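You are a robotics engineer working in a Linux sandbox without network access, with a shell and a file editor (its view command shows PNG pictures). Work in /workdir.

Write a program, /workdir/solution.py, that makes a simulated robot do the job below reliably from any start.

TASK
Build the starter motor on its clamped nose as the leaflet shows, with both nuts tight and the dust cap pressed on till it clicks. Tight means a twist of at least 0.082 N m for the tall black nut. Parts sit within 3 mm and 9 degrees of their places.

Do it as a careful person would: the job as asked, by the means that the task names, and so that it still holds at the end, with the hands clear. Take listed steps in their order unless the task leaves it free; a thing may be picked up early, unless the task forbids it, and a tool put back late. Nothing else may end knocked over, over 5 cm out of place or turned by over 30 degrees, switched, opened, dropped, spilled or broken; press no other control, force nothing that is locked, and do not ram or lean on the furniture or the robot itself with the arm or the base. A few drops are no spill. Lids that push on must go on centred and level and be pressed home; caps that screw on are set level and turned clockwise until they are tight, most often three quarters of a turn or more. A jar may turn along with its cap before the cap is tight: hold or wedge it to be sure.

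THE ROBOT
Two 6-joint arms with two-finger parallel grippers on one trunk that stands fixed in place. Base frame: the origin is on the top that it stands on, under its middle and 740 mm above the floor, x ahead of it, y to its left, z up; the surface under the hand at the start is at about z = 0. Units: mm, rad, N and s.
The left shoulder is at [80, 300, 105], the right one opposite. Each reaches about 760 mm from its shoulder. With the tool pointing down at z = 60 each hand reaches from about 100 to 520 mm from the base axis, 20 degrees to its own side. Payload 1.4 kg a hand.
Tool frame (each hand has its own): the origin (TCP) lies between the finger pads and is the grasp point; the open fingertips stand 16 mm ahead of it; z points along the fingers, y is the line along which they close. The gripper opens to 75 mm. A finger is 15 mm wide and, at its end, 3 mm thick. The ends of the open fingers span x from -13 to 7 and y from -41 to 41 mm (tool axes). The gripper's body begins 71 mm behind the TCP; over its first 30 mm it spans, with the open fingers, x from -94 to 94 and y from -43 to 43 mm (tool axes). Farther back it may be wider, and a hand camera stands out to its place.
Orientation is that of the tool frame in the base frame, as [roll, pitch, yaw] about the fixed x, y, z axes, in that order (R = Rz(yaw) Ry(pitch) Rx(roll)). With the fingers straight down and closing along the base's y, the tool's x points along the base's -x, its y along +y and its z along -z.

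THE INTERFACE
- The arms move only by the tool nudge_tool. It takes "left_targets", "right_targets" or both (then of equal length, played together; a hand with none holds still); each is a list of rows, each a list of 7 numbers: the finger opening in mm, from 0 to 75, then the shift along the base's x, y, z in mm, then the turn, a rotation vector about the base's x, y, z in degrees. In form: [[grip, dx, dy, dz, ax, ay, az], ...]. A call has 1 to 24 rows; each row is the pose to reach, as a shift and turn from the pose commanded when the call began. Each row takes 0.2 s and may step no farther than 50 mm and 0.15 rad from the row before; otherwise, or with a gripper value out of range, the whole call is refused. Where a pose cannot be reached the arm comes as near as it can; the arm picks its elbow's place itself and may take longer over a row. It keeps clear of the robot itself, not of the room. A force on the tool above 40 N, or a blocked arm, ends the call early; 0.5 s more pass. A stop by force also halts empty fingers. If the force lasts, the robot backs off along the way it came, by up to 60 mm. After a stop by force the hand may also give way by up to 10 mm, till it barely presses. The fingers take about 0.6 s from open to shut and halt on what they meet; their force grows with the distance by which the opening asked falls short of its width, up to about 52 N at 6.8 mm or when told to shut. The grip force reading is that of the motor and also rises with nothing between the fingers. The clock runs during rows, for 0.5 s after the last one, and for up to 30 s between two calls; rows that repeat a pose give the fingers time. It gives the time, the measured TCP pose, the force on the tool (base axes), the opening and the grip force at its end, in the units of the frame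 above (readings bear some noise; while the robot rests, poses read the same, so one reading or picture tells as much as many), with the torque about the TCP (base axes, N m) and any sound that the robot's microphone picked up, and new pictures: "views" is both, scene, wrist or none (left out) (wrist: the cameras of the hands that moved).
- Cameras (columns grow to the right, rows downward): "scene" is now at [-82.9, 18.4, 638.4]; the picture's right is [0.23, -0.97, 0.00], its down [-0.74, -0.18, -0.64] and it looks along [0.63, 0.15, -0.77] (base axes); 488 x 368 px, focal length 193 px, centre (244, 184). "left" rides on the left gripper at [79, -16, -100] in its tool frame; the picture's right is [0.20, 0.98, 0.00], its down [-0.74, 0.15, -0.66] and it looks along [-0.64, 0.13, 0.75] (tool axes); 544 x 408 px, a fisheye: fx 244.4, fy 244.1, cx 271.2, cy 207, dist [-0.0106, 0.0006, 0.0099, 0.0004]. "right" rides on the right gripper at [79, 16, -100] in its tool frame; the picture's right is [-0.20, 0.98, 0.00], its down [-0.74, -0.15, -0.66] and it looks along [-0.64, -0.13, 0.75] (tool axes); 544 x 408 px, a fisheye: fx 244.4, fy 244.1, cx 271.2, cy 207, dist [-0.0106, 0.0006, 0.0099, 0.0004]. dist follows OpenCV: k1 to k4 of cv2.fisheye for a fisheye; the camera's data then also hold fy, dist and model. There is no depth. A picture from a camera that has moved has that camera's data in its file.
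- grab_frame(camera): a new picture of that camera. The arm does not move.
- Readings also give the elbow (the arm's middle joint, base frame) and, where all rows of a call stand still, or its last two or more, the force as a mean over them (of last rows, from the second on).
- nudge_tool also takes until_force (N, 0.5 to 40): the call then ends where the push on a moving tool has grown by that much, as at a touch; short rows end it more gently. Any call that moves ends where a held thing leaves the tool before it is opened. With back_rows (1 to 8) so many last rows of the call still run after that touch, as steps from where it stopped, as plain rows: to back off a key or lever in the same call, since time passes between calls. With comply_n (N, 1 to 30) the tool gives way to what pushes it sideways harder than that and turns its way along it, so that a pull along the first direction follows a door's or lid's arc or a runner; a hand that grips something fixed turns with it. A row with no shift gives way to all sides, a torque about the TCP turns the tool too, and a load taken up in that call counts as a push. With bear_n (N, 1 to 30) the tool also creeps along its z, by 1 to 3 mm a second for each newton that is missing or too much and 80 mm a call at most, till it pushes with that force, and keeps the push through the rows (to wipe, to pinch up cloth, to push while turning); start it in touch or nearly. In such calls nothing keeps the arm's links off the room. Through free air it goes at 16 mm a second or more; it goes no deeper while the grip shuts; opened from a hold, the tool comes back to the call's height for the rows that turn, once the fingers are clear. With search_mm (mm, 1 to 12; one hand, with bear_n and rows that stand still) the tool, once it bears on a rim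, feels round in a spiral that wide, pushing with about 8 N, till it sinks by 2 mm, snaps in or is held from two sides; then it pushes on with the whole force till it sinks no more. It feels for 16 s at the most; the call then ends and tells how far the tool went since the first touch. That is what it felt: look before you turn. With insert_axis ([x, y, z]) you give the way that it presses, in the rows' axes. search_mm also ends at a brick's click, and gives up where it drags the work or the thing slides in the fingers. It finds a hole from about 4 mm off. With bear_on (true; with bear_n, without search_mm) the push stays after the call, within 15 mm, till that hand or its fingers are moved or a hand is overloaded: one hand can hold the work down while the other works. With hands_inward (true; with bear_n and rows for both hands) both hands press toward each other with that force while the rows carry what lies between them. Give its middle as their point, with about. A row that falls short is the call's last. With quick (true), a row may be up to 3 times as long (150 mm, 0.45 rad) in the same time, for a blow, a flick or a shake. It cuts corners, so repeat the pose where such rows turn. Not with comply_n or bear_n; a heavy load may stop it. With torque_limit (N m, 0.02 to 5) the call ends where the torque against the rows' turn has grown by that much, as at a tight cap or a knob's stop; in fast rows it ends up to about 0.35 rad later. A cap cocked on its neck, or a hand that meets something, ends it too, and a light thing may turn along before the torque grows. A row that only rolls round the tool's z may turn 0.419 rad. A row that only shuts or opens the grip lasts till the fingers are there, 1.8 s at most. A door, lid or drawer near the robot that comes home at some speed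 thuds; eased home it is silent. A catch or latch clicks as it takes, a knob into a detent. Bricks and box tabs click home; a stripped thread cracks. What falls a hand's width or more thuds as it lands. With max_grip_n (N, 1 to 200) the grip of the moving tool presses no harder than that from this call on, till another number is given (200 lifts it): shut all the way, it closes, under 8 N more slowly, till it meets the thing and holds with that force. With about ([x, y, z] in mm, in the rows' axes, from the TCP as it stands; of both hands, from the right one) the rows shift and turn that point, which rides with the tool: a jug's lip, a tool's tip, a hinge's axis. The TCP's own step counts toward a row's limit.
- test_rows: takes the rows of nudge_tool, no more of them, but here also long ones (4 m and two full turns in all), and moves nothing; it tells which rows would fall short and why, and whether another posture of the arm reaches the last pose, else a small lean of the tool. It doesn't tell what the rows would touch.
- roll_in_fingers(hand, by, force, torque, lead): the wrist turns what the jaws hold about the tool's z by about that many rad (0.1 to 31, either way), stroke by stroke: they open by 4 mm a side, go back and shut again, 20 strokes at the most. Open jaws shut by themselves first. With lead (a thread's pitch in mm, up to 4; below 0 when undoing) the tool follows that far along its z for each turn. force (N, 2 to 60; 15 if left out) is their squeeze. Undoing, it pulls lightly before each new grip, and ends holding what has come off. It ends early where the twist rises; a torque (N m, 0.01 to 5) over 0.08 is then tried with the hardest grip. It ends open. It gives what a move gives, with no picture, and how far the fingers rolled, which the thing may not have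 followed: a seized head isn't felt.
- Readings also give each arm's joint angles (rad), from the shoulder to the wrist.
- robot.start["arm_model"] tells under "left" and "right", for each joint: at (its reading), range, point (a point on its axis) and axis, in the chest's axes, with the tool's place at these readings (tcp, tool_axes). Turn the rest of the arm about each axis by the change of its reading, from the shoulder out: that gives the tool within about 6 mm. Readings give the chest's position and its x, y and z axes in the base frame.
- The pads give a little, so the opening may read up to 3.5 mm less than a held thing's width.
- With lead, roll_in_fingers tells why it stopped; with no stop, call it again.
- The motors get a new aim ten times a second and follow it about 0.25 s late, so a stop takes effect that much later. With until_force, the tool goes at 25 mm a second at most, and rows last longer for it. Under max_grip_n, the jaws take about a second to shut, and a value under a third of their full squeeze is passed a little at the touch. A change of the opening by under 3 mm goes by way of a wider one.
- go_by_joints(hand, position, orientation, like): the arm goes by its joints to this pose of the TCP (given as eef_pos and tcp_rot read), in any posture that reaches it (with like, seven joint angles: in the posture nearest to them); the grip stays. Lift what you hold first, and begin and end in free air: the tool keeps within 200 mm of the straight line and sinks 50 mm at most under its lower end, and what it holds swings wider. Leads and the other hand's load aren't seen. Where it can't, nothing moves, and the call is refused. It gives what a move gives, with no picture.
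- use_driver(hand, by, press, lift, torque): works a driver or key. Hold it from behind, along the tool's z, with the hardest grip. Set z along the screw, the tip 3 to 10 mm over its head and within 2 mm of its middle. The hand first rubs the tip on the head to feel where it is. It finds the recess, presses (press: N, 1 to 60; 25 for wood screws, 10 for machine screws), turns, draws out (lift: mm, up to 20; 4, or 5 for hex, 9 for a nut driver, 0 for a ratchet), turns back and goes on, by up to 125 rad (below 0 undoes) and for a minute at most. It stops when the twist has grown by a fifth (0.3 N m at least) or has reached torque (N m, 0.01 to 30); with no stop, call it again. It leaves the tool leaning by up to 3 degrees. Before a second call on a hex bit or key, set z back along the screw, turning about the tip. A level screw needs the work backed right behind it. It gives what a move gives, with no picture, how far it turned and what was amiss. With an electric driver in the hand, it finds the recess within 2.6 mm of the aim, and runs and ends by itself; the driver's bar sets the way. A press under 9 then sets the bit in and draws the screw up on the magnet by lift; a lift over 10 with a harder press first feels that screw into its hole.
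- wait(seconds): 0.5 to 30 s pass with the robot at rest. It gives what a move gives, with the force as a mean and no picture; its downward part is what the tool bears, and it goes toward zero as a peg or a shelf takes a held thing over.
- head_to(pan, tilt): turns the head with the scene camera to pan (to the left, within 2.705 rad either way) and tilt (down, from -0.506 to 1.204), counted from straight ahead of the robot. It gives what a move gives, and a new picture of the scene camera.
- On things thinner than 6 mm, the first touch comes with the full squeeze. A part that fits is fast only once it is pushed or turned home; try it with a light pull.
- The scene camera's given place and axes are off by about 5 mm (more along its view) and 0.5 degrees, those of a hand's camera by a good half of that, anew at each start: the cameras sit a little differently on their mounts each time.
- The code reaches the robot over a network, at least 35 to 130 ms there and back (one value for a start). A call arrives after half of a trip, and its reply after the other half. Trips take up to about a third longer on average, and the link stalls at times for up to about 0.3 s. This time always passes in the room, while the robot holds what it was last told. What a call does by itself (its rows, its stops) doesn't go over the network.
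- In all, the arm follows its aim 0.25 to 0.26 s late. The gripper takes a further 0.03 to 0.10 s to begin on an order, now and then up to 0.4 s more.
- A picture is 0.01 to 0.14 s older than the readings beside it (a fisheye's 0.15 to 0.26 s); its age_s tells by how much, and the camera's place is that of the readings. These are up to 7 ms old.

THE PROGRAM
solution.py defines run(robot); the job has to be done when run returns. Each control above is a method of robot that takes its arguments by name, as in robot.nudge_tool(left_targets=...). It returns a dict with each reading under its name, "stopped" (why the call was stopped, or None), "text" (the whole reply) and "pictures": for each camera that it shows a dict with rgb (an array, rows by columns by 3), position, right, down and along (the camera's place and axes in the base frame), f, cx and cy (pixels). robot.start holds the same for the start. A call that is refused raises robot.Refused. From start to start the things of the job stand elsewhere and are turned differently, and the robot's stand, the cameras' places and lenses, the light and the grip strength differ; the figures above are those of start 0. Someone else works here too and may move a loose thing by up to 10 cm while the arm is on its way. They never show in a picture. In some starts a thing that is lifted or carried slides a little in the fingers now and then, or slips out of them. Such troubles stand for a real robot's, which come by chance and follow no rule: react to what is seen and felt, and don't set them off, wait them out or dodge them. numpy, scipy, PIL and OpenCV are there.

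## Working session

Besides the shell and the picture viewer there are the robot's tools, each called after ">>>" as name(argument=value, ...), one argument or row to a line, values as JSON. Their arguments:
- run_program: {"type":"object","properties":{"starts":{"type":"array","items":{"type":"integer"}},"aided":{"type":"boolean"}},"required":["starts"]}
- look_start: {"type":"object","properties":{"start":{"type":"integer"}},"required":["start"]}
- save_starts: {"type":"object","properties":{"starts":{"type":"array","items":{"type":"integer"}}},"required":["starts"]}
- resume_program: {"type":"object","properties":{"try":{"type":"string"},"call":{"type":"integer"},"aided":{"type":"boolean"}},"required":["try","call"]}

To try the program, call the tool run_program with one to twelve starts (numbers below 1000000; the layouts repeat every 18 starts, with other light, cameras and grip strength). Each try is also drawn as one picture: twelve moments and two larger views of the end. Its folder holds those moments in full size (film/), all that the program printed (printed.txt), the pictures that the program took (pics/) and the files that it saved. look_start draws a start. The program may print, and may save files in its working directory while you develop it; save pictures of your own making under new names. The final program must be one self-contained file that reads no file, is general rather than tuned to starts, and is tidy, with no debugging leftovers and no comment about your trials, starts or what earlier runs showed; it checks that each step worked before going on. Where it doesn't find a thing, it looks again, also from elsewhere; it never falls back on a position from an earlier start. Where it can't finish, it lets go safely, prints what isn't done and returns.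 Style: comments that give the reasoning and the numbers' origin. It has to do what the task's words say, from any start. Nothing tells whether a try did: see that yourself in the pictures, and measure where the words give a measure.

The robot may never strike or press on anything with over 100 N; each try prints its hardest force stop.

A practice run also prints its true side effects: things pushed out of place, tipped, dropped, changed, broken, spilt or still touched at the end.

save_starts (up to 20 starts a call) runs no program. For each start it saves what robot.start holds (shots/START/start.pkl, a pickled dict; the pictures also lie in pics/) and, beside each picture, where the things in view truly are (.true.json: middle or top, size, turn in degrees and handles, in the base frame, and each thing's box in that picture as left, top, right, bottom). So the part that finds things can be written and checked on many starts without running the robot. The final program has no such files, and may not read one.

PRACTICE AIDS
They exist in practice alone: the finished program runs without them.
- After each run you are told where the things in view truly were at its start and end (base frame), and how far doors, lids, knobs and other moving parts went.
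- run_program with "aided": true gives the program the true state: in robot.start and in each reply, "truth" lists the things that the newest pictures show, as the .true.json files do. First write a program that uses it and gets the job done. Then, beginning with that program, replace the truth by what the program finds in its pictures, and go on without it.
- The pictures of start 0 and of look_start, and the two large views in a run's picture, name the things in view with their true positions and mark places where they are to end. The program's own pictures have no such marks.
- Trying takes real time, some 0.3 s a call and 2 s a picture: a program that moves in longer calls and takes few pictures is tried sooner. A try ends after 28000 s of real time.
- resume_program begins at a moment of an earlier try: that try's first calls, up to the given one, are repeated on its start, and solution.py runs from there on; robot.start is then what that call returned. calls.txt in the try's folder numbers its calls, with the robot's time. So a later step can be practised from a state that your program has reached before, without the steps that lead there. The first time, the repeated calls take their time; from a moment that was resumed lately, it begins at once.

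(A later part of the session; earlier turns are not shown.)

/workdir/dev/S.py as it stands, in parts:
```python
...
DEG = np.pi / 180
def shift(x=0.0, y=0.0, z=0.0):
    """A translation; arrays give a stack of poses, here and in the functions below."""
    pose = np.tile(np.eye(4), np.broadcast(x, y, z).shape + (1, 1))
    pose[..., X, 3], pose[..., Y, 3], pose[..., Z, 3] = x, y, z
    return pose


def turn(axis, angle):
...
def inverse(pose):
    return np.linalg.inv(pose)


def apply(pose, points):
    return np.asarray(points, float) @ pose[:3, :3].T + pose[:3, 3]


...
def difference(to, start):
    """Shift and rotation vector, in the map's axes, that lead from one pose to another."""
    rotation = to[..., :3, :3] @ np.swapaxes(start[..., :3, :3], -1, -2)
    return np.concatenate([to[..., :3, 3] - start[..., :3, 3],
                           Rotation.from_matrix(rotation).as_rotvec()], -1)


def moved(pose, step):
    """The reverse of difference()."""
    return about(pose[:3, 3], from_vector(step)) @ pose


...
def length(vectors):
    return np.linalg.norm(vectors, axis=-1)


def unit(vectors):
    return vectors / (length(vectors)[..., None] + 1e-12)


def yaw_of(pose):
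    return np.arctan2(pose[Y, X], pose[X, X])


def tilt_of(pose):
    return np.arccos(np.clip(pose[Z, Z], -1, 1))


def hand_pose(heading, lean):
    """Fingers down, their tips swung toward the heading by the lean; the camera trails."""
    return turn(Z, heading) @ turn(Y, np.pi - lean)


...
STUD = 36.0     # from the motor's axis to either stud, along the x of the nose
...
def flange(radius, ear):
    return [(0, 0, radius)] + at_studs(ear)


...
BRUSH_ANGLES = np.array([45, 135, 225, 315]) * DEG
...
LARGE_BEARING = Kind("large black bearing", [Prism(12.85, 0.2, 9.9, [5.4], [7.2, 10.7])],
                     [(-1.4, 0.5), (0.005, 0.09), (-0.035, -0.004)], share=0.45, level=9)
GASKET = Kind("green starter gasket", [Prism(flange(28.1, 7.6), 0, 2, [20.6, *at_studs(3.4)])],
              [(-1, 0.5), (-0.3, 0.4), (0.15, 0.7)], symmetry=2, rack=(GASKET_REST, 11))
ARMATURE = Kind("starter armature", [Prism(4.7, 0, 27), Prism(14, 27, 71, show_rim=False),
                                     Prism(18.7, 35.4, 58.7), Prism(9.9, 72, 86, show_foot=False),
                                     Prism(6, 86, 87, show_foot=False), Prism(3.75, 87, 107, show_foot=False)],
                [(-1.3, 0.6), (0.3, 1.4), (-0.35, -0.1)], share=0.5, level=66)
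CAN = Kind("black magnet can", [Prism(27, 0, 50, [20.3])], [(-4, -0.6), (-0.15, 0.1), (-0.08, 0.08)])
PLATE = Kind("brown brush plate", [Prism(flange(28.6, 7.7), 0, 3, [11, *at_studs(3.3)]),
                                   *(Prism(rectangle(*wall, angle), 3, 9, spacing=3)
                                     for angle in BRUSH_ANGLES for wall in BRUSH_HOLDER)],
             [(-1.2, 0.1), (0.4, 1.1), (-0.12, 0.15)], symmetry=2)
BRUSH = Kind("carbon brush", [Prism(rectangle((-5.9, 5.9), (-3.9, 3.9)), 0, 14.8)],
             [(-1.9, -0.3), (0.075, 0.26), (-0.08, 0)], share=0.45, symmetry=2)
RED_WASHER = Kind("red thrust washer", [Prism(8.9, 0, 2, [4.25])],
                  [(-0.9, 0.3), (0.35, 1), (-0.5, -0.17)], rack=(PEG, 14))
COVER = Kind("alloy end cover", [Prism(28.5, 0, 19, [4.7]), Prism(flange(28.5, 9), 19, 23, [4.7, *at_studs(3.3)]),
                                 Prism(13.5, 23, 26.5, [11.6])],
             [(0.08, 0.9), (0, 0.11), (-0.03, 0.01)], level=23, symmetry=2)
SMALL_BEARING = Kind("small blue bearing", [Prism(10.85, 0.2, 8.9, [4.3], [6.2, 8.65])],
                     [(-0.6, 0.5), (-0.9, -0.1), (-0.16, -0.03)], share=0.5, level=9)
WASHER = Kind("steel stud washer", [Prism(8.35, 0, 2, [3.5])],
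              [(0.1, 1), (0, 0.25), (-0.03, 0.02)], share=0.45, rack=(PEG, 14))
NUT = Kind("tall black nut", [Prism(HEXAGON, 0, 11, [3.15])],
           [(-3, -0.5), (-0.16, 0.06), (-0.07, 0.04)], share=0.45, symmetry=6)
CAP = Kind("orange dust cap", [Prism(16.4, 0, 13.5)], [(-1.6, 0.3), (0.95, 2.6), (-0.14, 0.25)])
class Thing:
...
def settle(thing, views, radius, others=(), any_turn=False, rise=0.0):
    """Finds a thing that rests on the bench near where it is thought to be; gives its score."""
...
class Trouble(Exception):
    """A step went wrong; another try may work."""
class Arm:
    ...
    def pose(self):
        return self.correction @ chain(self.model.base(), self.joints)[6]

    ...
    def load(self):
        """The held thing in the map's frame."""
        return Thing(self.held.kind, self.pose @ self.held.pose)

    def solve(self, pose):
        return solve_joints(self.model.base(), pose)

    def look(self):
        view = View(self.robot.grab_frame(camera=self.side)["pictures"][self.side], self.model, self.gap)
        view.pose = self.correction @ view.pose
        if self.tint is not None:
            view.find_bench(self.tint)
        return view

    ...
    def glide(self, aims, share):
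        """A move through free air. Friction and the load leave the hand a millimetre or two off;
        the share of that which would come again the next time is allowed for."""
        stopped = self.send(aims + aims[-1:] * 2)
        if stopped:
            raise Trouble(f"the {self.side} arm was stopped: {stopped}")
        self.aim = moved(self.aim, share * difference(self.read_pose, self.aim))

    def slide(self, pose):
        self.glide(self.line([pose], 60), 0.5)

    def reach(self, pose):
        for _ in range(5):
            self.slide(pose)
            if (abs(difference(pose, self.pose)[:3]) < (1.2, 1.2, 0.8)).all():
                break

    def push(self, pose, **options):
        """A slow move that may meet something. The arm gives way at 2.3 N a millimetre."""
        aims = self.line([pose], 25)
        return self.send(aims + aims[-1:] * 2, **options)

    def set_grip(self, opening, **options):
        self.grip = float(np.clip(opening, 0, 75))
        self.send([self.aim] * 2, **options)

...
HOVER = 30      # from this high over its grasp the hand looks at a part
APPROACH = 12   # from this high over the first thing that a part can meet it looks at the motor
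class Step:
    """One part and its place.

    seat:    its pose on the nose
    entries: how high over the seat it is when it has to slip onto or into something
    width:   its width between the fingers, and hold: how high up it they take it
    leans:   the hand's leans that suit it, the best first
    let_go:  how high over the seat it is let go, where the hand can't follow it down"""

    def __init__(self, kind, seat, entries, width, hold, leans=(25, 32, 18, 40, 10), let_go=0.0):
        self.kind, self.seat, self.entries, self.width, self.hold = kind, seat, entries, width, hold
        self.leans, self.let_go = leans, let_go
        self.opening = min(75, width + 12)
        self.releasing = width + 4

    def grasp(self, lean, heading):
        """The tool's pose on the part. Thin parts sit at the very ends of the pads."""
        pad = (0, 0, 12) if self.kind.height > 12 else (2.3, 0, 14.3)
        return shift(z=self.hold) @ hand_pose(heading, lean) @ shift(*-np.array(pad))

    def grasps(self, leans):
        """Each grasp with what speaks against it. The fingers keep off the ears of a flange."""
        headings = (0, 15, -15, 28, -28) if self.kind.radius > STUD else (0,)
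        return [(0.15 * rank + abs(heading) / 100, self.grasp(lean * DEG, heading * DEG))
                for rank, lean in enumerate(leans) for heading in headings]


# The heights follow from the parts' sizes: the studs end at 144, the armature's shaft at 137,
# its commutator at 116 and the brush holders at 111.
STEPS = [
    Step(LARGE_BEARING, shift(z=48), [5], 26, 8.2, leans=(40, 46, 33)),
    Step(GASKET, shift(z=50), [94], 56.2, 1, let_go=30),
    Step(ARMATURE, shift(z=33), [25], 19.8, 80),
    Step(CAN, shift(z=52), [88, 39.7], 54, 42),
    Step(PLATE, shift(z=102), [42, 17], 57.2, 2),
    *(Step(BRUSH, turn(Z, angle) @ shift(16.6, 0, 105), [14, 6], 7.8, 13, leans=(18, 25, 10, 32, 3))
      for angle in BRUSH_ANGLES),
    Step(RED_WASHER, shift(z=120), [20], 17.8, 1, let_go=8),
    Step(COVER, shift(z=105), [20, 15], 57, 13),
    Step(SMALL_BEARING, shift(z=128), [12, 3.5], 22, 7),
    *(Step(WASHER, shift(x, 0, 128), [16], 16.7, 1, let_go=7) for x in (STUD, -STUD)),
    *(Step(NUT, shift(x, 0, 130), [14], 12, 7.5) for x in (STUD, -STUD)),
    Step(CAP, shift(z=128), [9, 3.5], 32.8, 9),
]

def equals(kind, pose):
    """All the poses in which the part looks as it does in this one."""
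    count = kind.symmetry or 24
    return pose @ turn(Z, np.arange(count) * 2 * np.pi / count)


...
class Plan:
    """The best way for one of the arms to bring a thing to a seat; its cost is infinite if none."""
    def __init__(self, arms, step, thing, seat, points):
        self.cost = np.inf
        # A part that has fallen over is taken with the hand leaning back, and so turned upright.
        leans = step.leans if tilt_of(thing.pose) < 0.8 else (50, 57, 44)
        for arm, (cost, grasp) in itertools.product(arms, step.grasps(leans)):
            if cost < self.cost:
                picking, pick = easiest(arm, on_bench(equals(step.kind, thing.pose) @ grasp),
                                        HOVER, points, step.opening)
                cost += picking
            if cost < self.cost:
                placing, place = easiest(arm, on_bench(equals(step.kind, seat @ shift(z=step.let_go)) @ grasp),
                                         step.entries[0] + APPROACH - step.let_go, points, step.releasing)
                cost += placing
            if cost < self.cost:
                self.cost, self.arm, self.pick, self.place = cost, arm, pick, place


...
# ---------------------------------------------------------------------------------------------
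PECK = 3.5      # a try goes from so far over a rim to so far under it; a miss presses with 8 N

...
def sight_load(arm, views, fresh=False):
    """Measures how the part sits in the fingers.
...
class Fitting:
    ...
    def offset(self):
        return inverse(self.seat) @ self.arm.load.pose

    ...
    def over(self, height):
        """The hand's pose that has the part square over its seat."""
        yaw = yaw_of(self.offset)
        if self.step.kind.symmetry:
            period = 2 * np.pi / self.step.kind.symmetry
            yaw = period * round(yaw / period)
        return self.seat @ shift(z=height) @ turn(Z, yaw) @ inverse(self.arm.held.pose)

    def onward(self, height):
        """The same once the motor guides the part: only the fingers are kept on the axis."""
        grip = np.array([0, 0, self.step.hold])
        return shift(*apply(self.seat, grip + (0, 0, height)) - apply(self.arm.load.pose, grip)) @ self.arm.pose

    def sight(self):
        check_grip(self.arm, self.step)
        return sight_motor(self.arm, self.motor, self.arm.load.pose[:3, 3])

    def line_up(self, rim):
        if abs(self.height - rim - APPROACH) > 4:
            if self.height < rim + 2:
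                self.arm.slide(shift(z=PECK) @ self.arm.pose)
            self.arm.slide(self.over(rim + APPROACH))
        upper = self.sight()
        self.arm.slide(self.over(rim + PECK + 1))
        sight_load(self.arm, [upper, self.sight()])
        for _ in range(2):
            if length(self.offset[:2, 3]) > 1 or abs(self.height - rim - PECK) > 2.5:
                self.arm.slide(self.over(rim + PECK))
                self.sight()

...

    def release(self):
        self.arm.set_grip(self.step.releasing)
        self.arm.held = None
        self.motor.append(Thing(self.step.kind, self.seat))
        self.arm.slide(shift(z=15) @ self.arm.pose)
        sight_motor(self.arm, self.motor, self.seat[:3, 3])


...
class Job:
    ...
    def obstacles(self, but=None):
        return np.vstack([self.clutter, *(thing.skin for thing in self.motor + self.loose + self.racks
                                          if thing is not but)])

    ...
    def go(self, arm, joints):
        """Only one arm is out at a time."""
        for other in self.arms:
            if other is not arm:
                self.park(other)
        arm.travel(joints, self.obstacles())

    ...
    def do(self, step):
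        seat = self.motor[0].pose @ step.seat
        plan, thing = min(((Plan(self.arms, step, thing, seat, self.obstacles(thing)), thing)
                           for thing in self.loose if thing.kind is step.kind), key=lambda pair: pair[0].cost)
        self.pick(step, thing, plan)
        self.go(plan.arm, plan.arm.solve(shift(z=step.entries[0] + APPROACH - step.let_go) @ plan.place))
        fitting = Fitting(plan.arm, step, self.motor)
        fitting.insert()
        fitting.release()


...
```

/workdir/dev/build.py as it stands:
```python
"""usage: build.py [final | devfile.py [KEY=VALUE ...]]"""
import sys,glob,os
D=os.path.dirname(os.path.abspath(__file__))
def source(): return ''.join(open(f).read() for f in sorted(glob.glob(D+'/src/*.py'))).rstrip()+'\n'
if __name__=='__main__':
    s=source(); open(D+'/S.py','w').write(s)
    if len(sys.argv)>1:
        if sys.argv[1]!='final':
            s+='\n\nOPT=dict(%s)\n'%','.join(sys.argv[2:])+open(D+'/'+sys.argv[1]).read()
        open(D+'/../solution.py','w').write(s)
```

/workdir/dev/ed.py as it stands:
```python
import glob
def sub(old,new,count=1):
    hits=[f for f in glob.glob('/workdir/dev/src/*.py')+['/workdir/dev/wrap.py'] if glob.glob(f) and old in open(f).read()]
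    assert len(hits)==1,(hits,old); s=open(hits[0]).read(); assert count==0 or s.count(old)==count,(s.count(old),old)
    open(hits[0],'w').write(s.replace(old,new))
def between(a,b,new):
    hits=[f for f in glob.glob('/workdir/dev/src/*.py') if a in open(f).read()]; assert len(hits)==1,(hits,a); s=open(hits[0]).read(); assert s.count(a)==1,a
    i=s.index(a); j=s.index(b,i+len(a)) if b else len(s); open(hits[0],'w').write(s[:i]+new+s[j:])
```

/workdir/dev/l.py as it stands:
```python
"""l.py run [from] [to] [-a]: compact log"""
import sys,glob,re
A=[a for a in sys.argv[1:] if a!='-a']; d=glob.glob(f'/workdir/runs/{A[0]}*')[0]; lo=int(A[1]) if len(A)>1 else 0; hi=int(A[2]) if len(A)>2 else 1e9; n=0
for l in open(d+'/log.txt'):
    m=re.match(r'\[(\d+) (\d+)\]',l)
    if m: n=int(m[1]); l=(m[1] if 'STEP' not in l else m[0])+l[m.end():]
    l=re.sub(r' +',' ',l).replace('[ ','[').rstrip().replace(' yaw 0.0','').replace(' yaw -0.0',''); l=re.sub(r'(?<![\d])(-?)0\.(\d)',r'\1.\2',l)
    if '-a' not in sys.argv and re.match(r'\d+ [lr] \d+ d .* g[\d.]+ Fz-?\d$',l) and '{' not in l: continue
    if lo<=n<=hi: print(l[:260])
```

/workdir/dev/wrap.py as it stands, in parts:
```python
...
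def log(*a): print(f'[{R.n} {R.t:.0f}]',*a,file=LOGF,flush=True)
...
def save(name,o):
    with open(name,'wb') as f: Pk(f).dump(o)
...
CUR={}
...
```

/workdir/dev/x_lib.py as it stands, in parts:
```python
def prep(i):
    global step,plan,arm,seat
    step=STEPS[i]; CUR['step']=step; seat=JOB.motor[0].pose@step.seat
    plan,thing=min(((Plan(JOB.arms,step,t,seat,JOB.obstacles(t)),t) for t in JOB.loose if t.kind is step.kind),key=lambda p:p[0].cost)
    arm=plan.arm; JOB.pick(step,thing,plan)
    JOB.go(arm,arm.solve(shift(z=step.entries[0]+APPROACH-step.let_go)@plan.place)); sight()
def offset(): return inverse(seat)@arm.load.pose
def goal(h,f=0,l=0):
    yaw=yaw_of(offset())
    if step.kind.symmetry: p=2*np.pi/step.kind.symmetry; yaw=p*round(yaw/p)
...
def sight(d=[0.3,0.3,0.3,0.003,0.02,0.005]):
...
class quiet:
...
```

```bash
cd /workdir/dev; python - <<'E'
from ed import *
between('''    seat:    its pose on the nose''',"def equals(",'''    seat:   its pose on the nose
    rim:    how high over the seat it is when it has to slip onto or into something
    width:  its width between the fingers, and tip: how high up it their ends come
    leans:  the hand's leans that suit it, in degrees, the best first
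    let_go: how high over the seat it is let go, where the hand can't follow it down
    above:  how high over the seat it has to pass something else on its way to the rim
    slant:  how far outward it keeps for each millimetre that it has yet to sink to the rim"""

    def __init__(self, kind, seat, rim, width, tip, leans=(25, 32, 18, 40, 10), let_go=0.0, above=0, slant=0.0):
        self.kind, self.seat, self.rim, self.width, self.tip = kind, seat, rim, width, tip
        self.leans, self.let_go, self.slant = leans, let_go, slant
        self.arrival = max(rim, above) + APPROACH
        self.opening = min(75, width + 12)
        self.releasing = width + 4

    def grasp(self, lean, heading):
        """The tool's pose on the part, whose axis passes amid what the pads cover of it."""
        behind = min(3.6, (self.kind.prisms[0].top - self.tip) / 2 / np.tan(lean)) if self.tip < 0 else 3.6
        return turn(Z, heading) @ shift(-behind, 0, self.tip) @ hand_pose(0, lean) @ shift(-6, 0, -16)

    def grasps(self, leans):
        """Each grasp with what speaks against it. The fingers keep off the ears of a flange."""
        headings = (0, 15, -15, 28, -28) if self.kind.radius > STUD else (0,)
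        return [(0.15 * rank + abs(heading) / 100, self.grasp(lean * DEG, heading * DEG))
                for rank, lean in enumerate(leans) for heading in headings]


# The heights follow from the parts' sizes: the studs end at 144, the armature's shaft at 140,
# its commutator at 119 and its core at 92. A brush slides down the commutator into its holder.
STEPS = [
    Step(LARGE_BEARING, shift(z=48), rim=5, width=26, tip=4.5, leans=(40, 46, 33)),
    Step(GASKET, shift(z=50), rim=94, width=56.2, tip=-2.5, let_go=27),
    Step(ARMATURE, shift(z=33), rim=25, width=19.8, tip=73.5),
    Step(CAN, shift(z=52), rim=39.7, width=54, tip=36, above=88),
    Step(PLATE, shift(z=102), rim=42, width=57.2, tip=-0.5),
    *(Step(BRUSH, turn(Z, angle) @ shift(15.9, 0, 105), rim=6, width=7.8, tip=9,
           leans=(18, 25, 10, 32, 3), slant=0.8) for angle in BRUSH_ANGLES),
    Step(RED_WASHER, shift(z=120), rim=20, width=17.8, tip=-2.5, let_go=7),
    Step(COVER, shift(z=105), rim=20, width=57, tip=7),
    Step(SMALL_BEARING, shift(z=128), rim=12, width=22, tip=3.5),
    *(Step(WASHER, shift(x, 0, 128), rim=16, width=16.7, tip=-2.5, let_go=7) for x in (STUD, -STUD)),
    *(Step(NUT, shift(x, 0, 130), rim=14, width=12, tip=3) for x in (STUD, -STUD)),
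    Step(CAP, shift(z=128), rim=9, width=32.8, tip=4),
]


''')
sub("step.entries[0] + APPROACH - step.let_go, points","step.arrival - step.let_go, points")
sub("shift(z=step.entries[0] + APPROACH - step.let_go)","shift(z=step.arrival - step.let_go)")
sub("np.array([0, 0, self.step.hold])","np.array([0, 0, self.step.tip + 4])")
sub("        return self.seat @ shift(z=height) @ turn(Z, yaw) @","        outward = self.step.slant * max(0, height - self.step.rim - PECK - 1)\n        return self.seat @ shift(outward, 0, height) @ turn(Z, yaw) @")
sub("        self.aim = moved(self.aim, share * difference(self.read_pose, self.aim))\n","""        miss = difference(self.read_pose, self.aim)
        if miss[Z] < 2.5:       # else it may be resting on something
            self.aim = moved(self.aim, share * miss)
""")
between("    def line_up(","    def release(",'''    def line_up(self):
        rim = self.step.rim
        if abs(self.height - rim - APPROACH) > 4:
            if self.height < rim + 2:
                self.arm.slide(shift(z=PECK) @ self.arm.pose)
            self.arm.slide(self.over(rim + APPROACH))
        upper = self.sight()
        self.arm.slide(self.over(rim + PECK + 1))
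        sight_load(self.arm, [upper, self.sight()])
        for _ in range(2):
            if length(self.offset[:2, 3]) > 1 or abs(self.height - rim - PECK) > 2.5:
                self.arm.slide(self.over(rim + PECK))
                self.sight()

    def peck(self):
        rim = self.step.rim
        self.arm.push(self.over(rim - PECK))
        view = self.sight()
        if self.height > rim - 1.2:
            # It stands on the rim. That tells its distance from the camera better than a picture.
            ray = self.arm.load.middle - view.eye
            error = np.clip(rim - self.height, -1.5, 1.5) * min(1, 10 / self.step.kind.size)
            self.arm.held.pose = inverse(self.arm.pose) @ shift(*ray * error / ray[Z]) @ self.arm.load.pose

    def sink(self, attempt):
        """Slides it down. Where it caught before, it is eased and tried toward another side."""
        goal = self.step.let_go or -3
        aside = shift(*apply(turn(Z, 2.4 * attempt), [1.5 * (attempt > 0), 0, 0]))
        if attempt:
            self.arm.push(aside @ self.onward(self.height + 2))
        if self.height > goal + 7:
            self.arm.push(aside @ self.onward(max(goal, 1)), until_force=9)
        self.arm.push(aside @ self.onward(max(goal, self.height - 4.5)))
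        self.sight()

    def insert(self):
        step = self.step
        for _ in range(8):
            self.line_up()
            self.peck()
            if self.height < step.rim - 1.2:
                for attempt in range(8):
                    self.sink(attempt)
                    if self.height < step.let_go + (2 if step.let_go else 1.2):
                        return
                break
        raise Trouble(f"the {step.kind.name} won't go in")

''')
E
python build.py wrap.py "resume=('013_start0',5)" stop=14
```

```text
(no output)
```

>>> resume_program(
  try="013_start0",
  call=187,
)

```text
start 0: the program ran to its end; ended at 303 s after 43 calls; force stops 0; side effects: sm brush2 is still touched; picture: runs/015_start0/film.png
truly, at the start (base frame, mm): large black bearing middle [139.0, 47.0, 5.0], turned 107.0 degrees; green starter gasket middle [299.0, 285.0, 12.0], turned -53.0 degrees; starter armature middle [449.0, 260.0, 54.0], turned -116.0 degrees; black magnet can middle [179.0, 196.0, 25.0], turned -141.0 degrees; brown brush plate middle [285.0, 155.0, 5.0], turned -111.0 degrees; carbon brush middle [530.0, -155.0, 8.0], turned -92.0 degrees; carbon brush middle [506.0, -309.0, 8.0], turned -94.0 degrees; alloy end cover middle [383.0, -115.0, 14.0], turned 37.0 degrees; small blue bearing middle [459.0, -254.0, 5.0], turned 140.0 degrees; steel stud washer middle [258.0, -92.0, 15.0], turned -62.0 degrees; steel stud washer middle [278.0, -131.0, 15.0], turned -62.0 degrees; tall black nut middle [404.0, 111.0, 6.0], turned -113.0 degrees; tall black nut middle [594.0, -311.0, 6.0], turned -128.0 degrees; orange dust cap middle [303.0, -259.0, 7.0], turned -56.0 degrees; armature holder middle [378.0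, 185.0, 16.0], turned -90.0 degrees; gasket rest middle [299.0, 285.0, 6.0], turned -53.0 degrees
truly, at the end (base frame, mm): green starter gasket middle [348.0, 29.0, 51.0], turned -89.0 degrees; starter armature middle [349.0, 29.0, 86.0], turned -115.0 degrees; black magnet can middle [349.0, 29.0, 77.0], turned -156.0 degrees; brown brush plate middle [349.0, 30.0, 106.0], turned -90.0 degrees; carbon brush middle [530.0, -155.0, 8.0], turned -92.0 degrees; carbon brush middle [506.0, -309.0, 8.0], turned -94.0 degrees; carbon brush middle [338.0, 40.0, 112.0], turned -46.0 degrees; carbon brush middle [512.0, -218.0, 8.0], turned 7.0 degrees; red thrust washer middle [237.0, -53.0, 15.0], turned -62.0 degrees; alloy end cover middle [383.0, -115.0, 14.0], turned 37.0 degrees; small blue bearing middle [459.0, -254.0, 5.0], turned 140.0 degrees; steel stud washer middle [258.0, -92.0, 15.0], turned -62.0 degrees; steel stud washer middle [278.0, -131.0, 15.0], turned -62.0 degrees; tall black nut middle [404.0, 111.0, 6.0], turned -113.0 degrees; tall black nut middle [594.0, -311.0, 6.0], turned -128.0 degrees; orange dust cap middle [303.0, -259.0, 7.0], turned -56.0 degrees
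^^
  File "solution.py", line 1328, in insert
    raise Trouble(f"the {step.kind.name} won't go in")
<run_path>.Trouble: the carbon brush won't go in
```

```bash
cd /workdir/dev; python l.py 015 | head -90
```

```text
[187 0] STEP 5 carbon brush cpu 1
190 like carbon brush [213.1 100.6 7.4] [-.2 .1 .0] -2 score .60
195 load [1.2 .3 -.0] [-.0 .1 1.0] s61
197 line_up m2.8/41 [.9 -.1 21.0] rot[-.6 -.4 1.5]
199 line_up m1.4/44 [-2.3 -1.2 10.4]
201 line_up m.3/43 [-1.9 -.1 9.8]
203 line_up m.5/43 [-2.3 -.2 7.8]
205 peck m.4/42 [-1.2 .4 4.4]
206 l 3 d [.1 -.1 -1.8] 0 {'until_force': 9} g6.7 Fz2
208 sink m.7/42 [-1.1 .3 1.4]
211 sink m.3/43 [-1.5 .3 1.5]
214 sink m.3/45 [-.7 .1 1.2]
217 sink m1.0/42 [-1.1 .1 1.5]
220 sink m1.7/43 [-1.0 .1 1.3]
223 sink m.2/43 [-1.0 .0 1.4]
226 sink m.7/44 [-1.0 .1 1.3]
228 l 3 d [-.0 .0 -2.3] 0 {'until_force': 9} g6.7 Fz1
230 sink m.4/44 [-.9 -.4 1.3]
230 Traceback (most recent call last):
 File "solution.py", line 1426, in do
 fitting.insert()
 ~~~~~~~~~~~~~~^^
 File "solution.py", line 1328, in insert
 raise Trouble(f"the {step.kind.name} won't go in")
<run_path>.Trouble: the carbon brush won't go in

230 END cpu 3
```

```bash
cd /workdir/dev; cat > x.py <<'E'
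exec(open('/workdir/dev/x_lib.py').read())
VS=[]
for i,side in((5,0),(14,0),(10,1),(16,1),(5,1)):
  with quiet():
    step=STEPS[i]; CUR['step']=None; arm=JOB.arms[side]; seat=JOB.motor[0].pose@STEPS[10].seat@shift(z=60)
    plan,thing=min(((Plan([arm],step,t,t.pose,JOB.obstacles(t)),t) for t in JOB.loose if t.kind is step.kind),key=lambda p:p[0].cost)
    grasp=inverse(thing.pose)@plan.pick; arm.grip=step.opening; H=turn(Z,yaw_of(plan.pick)+np.pi)[:3,:3]; p0=thing.middle; o=[]
    def see(n):
        v=arm.look(); settle(thing,[v],3); u=Thing(thing.kind,thing.pose); settle(u,[v],0.1,rise=3); settle(u,[v],0.1,rise=3); VS.append((n,side,v.rgb,v.pose,v.gap,v.lens,arm.model,thing.kind,thing.pose))
        o.append(f'{n}{((thing.middle-p0)@H)[:2]}z{u.pose[2,3]:.1f}')
    JOB.go(arm,arm.solve(shift(z=HOVER)@plan.pick)); see('hov'); R.wait(seconds=1); see('wait')
    arm.slide(shift(z=22)@thing.pose@grasp); see('22'); arm.slide(shift(z=10)@thing.pose@grasp); see('10'); arm.reach(thing.pose@grasp); see('0')
    arm.set_grip(step.width-10); see('shut'); arm.set_grip(step.opening); arm.slide(shift(z=40)@arm.pose)
  log(side,thing.kind.name,'%.0f'%(180-tilt_of(plan.pick)/DEG),*o)
save('VS.pkl',VS)
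E
python build.py wrap.py "resume=('013_start0',5)" "exp='x.py'"
```

```text
(no output)
```

>>> resume_program(
  try="013_start0",
  call=187,
)

```text
start 0: the program ran to its end; ended at 342 s after 76 calls; force stops 0; side effects: none; picture: runs/016_start0/film.png
truly, at the start (base frame, mm): large black bearing middle [139.0, 47.0, 5.0], turned 107.0 degrees; green starter gasket middle [299.0, 285.0, 12.0], turned -53.0 degrees; starter armature middle [449.0, 260.0, 54.0], turned -116.0 degrees; black magnet can middle [179.0, 196.0, 25.0], turned -141.0 degrees; brown brush plate middle [285.0, 155.0, 5.0], turned -111.0 degrees; carbon brush middle [530.0, -155.0, 8.0], turned -92.0 degrees; carbon brush middle [506.0, -309.0, 8.0], turned -94.0 degrees; alloy end cover middle [383.0, -115.0, 14.0], turned 37.0 degrees; small blue bearing middle [459.0, -254.0, 5.0], turned 140.0 degrees; steel stud washer middle [258.0, -92.0, 15.0], turned -62.0 degrees; steel stud washer middle [278.0, -131.0, 15.0], turned -62.0 degrees; tall black nut middle [404.0, 111.0, 6.0], turned -113.0 degrees; tall black nut middle [594.0, -311.0, 6.0], turned -128.0 degrees; orange dust cap middle [303.0, -259.0, 7.0], turned -56.0 degrees; armature holder middle [378.0, 185.0, 16.0], turned -90.0 degrees; gasket rest middle [299.0, 285.0, 6.0], turned -53.0 degrees
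truly, at the end (base frame, mm): green starter gasket middle [348.0, 30.0, 51.0], turned -89.0 degrees; starter armature middle [348.0, 30.0, 86.0], turned -116.0 degrees; black magnet can middle [349.0, 30.0, 77.0], turned -156.0 degrees; brown brush plate middle [349.0, 30.0, 107.0], turned -90.0 degrees; carbon brush middle [530.0, -155.0, 8.0], turned -92.0 degrees; carbon brush middle [506.0, -309.0, 8.0], turned -94.0 degrees; carbon brush middle [512.0, -217.0, 8.0], turned 5.0 degrees; red thrust washer middle [237.0, -53.0, 15.0], turned -62.0 degrees; alloy end cover middle [383.0, -115.0, 14.0], turned 37.0 degrees; small blue bearing middle [459.0, -254.0, 5.0], turned 140.0 degrees; steel stud washer middle [258.0, -92.0, 15.0], turned -62.0 degrees; steel stud washer middle [278.0, -131.0, 15.0], turned -62.0 degrees; tall black nut middle [404.0, 111.0, 6.0], turned -113.0 degrees; tall black nut middle [594.0, -311.0, 6.0], turned -128.0 degrees; orange dust cap middle [304.0, -258.0, 7.0], turned -56.0 degrees; five-pole core middle [435.0, -426.0, 6.0], turned -76.0 degrees
```

```bash
cd /workdir/dev; python l.py 016
```

```text
202 0 carbon brush 18 hov[-.1 -1.2]z-1.1 wait[-.1 -1.3]z-1.6 22[.1 -1.6]z-2.0 10[-.3 -1.2]z-2.6 0[.4 -1.2]z-2.0 shut[.6 -2.7]z.3
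217 0 tall black nut 25 hov[-.1 .1]z-1.1 wait[-.1 .1]z-1.0 22[.2 .0]z-.6 10[-.1 -.0]z-.7 0[-.3 -.1]z-.7 shut[-.3 .1]z-.8
234 1 alloy end cover 25 hov[.1 1.4]z-.6 wait[.0 1.5]z-1.1 22[.2 1.8]z-.5 10[-.2 1.6]z-.4 0[.3 1.1]z-.2 shut[.8 1.1]z.2
249 1 orange dust cap 25 hov[-.0 -.3]z-1.6 wait[-.0 -.4]z-1.7 22[.1 -.1]z-1.8 10[-1.0 .6]z-1.8 0[-.1 .9]z-1.5 shut[.5 1.3]z-1.4
263 1 carbon brush 18 hov[-.2 -.6]z-2.2 wait[-.2 -.5]z-1.6 22[.6 .6]z-2.6 10[-.6 1.5]z-3.1 0[.2 1.7]z-3.0 shut[.6 2.1]z.4
263 END cpu 4
```

```bash
cd /workdir/dev; python - <<'E'
from ed import *
between("    def peck(","    def sink(",'''    def trust(self, view, known, doubt):
        """Moves the part along the camera's line of sight toward what is known of its place: that
        it lies off by so much ahead or upward."""
        ray = unit(self.arm.load.middle - view.eye)
        slope = ray @ unit(known)
        depth = -length(known) * slope / (slope ** 2 + (doubt * self.step.kind.size / 15) ** 2)
        self.arm.held.pose = inverse(self.arm.pose) @ shift(*ray * np.clip(depth, -3, 3)) @ self.arm.load.pose

    def peck(self):
        """Tells whether the part got past the rim."""
        rim = self.step.rim
        self.arm.push(self.over(rim - PECK))
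        view = self.sight()
        if self.height > rim - PECK / 2:
            self.trust(view, np.array([0, 0, self.height - rim]), 0.4)
            return False
        self.trust(view, (self.arm.load.pose - self.seat)[:3, 3] * (1, 1, 0), 0.7)
        return True

''')
between("            self.peck()\n","        raise Trouble(f\"the {step.kind.name} won't",'''            if self.peck():
                for attempt in range(8):
                    self.sink(attempt)
                    if self.height < step.let_go + 1.8:
                        return
                    if attempt and self.height > step.rim - 2.5:
                        break
''')
sub("PECK = 3.5      # a try goes from so far over a rim to so far under it; a miss presses with 8 N","PECK = 4    # a try goes from so far over a rim to so far under it; a miss presses with 9 N")
sub("self.over(rim + PECK + 1)","self.over(rim + PECK)"); sub("height - self.step.rim - PECK - 1)","height - self.step.rim - PECK)")
sub("if self.height > goal + 7:","if self.height > goal + 9:")
E
python build.py wrap.py "resume=('013_start0',5)" stop=14
```

```text
(no output)
```

>>> resume_program(
  try="013_start0",
  call=187,
)

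```text
start 0: the program ran to its end; ended at 313 s after 44 calls; force stops 0; side effects: none; picture: runs/017_start0/film.png
truly, at the start (base frame, mm): large black bearing middle [139.0, 47.0, 5.0], turned 107.0 degrees; green starter gasket middle [299.0, 285.0, 12.0], turned -53.0 degrees; starter armature middle [449.0, 260.0, 54.0], turned -116.0 degrees; black magnet can middle [179.0, 196.0, 25.0], turned -141.0 degrees; brown brush plate middle [285.0, 155.0, 5.0], turned -111.0 degrees; carbon brush middle [530.0, -155.0, 8.0], turned -92.0 degrees; carbon brush middle [506.0, -309.0, 8.0], turned -94.0 degrees; alloy end cover middle [383.0, -115.0, 14.0], turned 37.0 degrees; small blue bearing middle [459.0, -254.0, 5.0], turned 140.0 degrees; steel stud washer middle [258.0, -92.0, 15.0], turned -62.0 degrees; steel stud washer middle [278.0, -131.0, 15.0], turned -62.0 degrees; tall black nut middle [404.0, 111.0, 6.0], turned -113.0 degrees; tall black nut middle [594.0, -311.0, 6.0], turned -128.0 degrees; orange dust cap middle [303.0, -259.0, 7.0], turned -56.0 degrees; armature holder middle [378.0, 185.0, 16.0], turned -90.0 degrees; gasket rest middle [299.0, 285.0, 6.0], turned -53.0 degrees
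truly, at the end (base frame, mm): green starter gasket middle [348.0, 30.0, 51.0], turned -89.0 degrees; starter armature middle [348.0, 30.0, 86.0], turned -116.0 degrees; black magnet can middle [349.0, 30.0, 77.0], turned -156.0 degrees; brown brush plate middle [349.0, 30.0, 107.0], turned -90.0 degrees; carbon brush middle [530.0, -155.0, 8.0], turned -92.0 degrees; carbon brush middle [506.0, -309.0, 8.0], turned -94.0 degrees; carbon brush middle [337.0, 43.0, 113.0], turned -47.0 degrees; carbon brush middle [336.0, 19.0, 113.0], turned 46.0 degrees; red thrust washer middle [237.0, -53.0, 15.0], turned -62.0 degrees; alloy end cover middle [383.0, -115.0, 14.0], turned 37.0 degrees; small blue bearing middle [459.0, -254.0, 5.0], turned 140.0 degrees; steel stud washer middle [258.0, -92.0, 15.0], turned -62.0 degrees; steel stud washer middle [278.0, -131.0, 15.0], turned -62.0 degrees; tall black nut middle [404.0, 111.0, 6.0], turned -113.0 degrees; orange dust cap middle [303.0, -259.0, 7.0], turned -56.0 degrees; pegged washer holder middle [258.0, -92.0, 9.0], turned -62.0 degrees
^^^^^^^^^^^^^^^^^
  File "solution.py", line 1410, in pick
    arm = plan.arm
          ^^^^^^^^
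AttributeError: 'Plan' object has no attribute 'arm'
```

```bash
cd /workdir/dev; python l.py 017 | head -70
```

```text
[187 0] STEP 5 carbon brush cpu 1
190 like carbon brush [211.8 100.3 7.4] [-1.5 -.2 .0] -1 score .60
196 load [4.1 .2 .1] [-.0 .2 .5] s61
198 line_up m2.7/41 [.7 1.2 19.6]
200 line_up m1.9/43 [-2.3 -1.5 9.3]
202 line_up m.7/42 [-1.3 -.6 9.9]
204 line_up m.2/40 [-.9 .1 10.3]
206 peck m.5/43 [-.6 .5 2.9]
208 sink m.5/42 [.5 .4 .6]
211 do m.9/37
[211 284] STEP 6 carbon brush cpu 3
214 like carbon brush [524.4 -213.8 7.4] [-.2 1.3 .0] -4 score .62
220 load [.9 .4 .0] [-.1 .2 -1.4] s62
222 line_up m2.7/38 [-1.2 -2.3 18.4] rot[.9 .5 -1.6]
224 line_up m1.1/40 [-.5 .3 9.7]
226 peck m.6/45 [-.1 .4 3.1]
228 sink m.4/43 [.2 .3 -.2]
231 do m.6/36
[231 313] STEP 7 carbon brush cpu 5
231 Traceback (most recent call last):
 File "solution.py", line 1432, in do
 self.pick(step, thing, plan)
 ~~~~~~~~~^^^^^^^^^^^^^^^^^^^
 File "solution.py", line 1410, in pick
 arm = plan.arm
 ^^^^^^^^
AttributeError: 'Plan' object has no attribute 'arm'

231 END cpu 5
```

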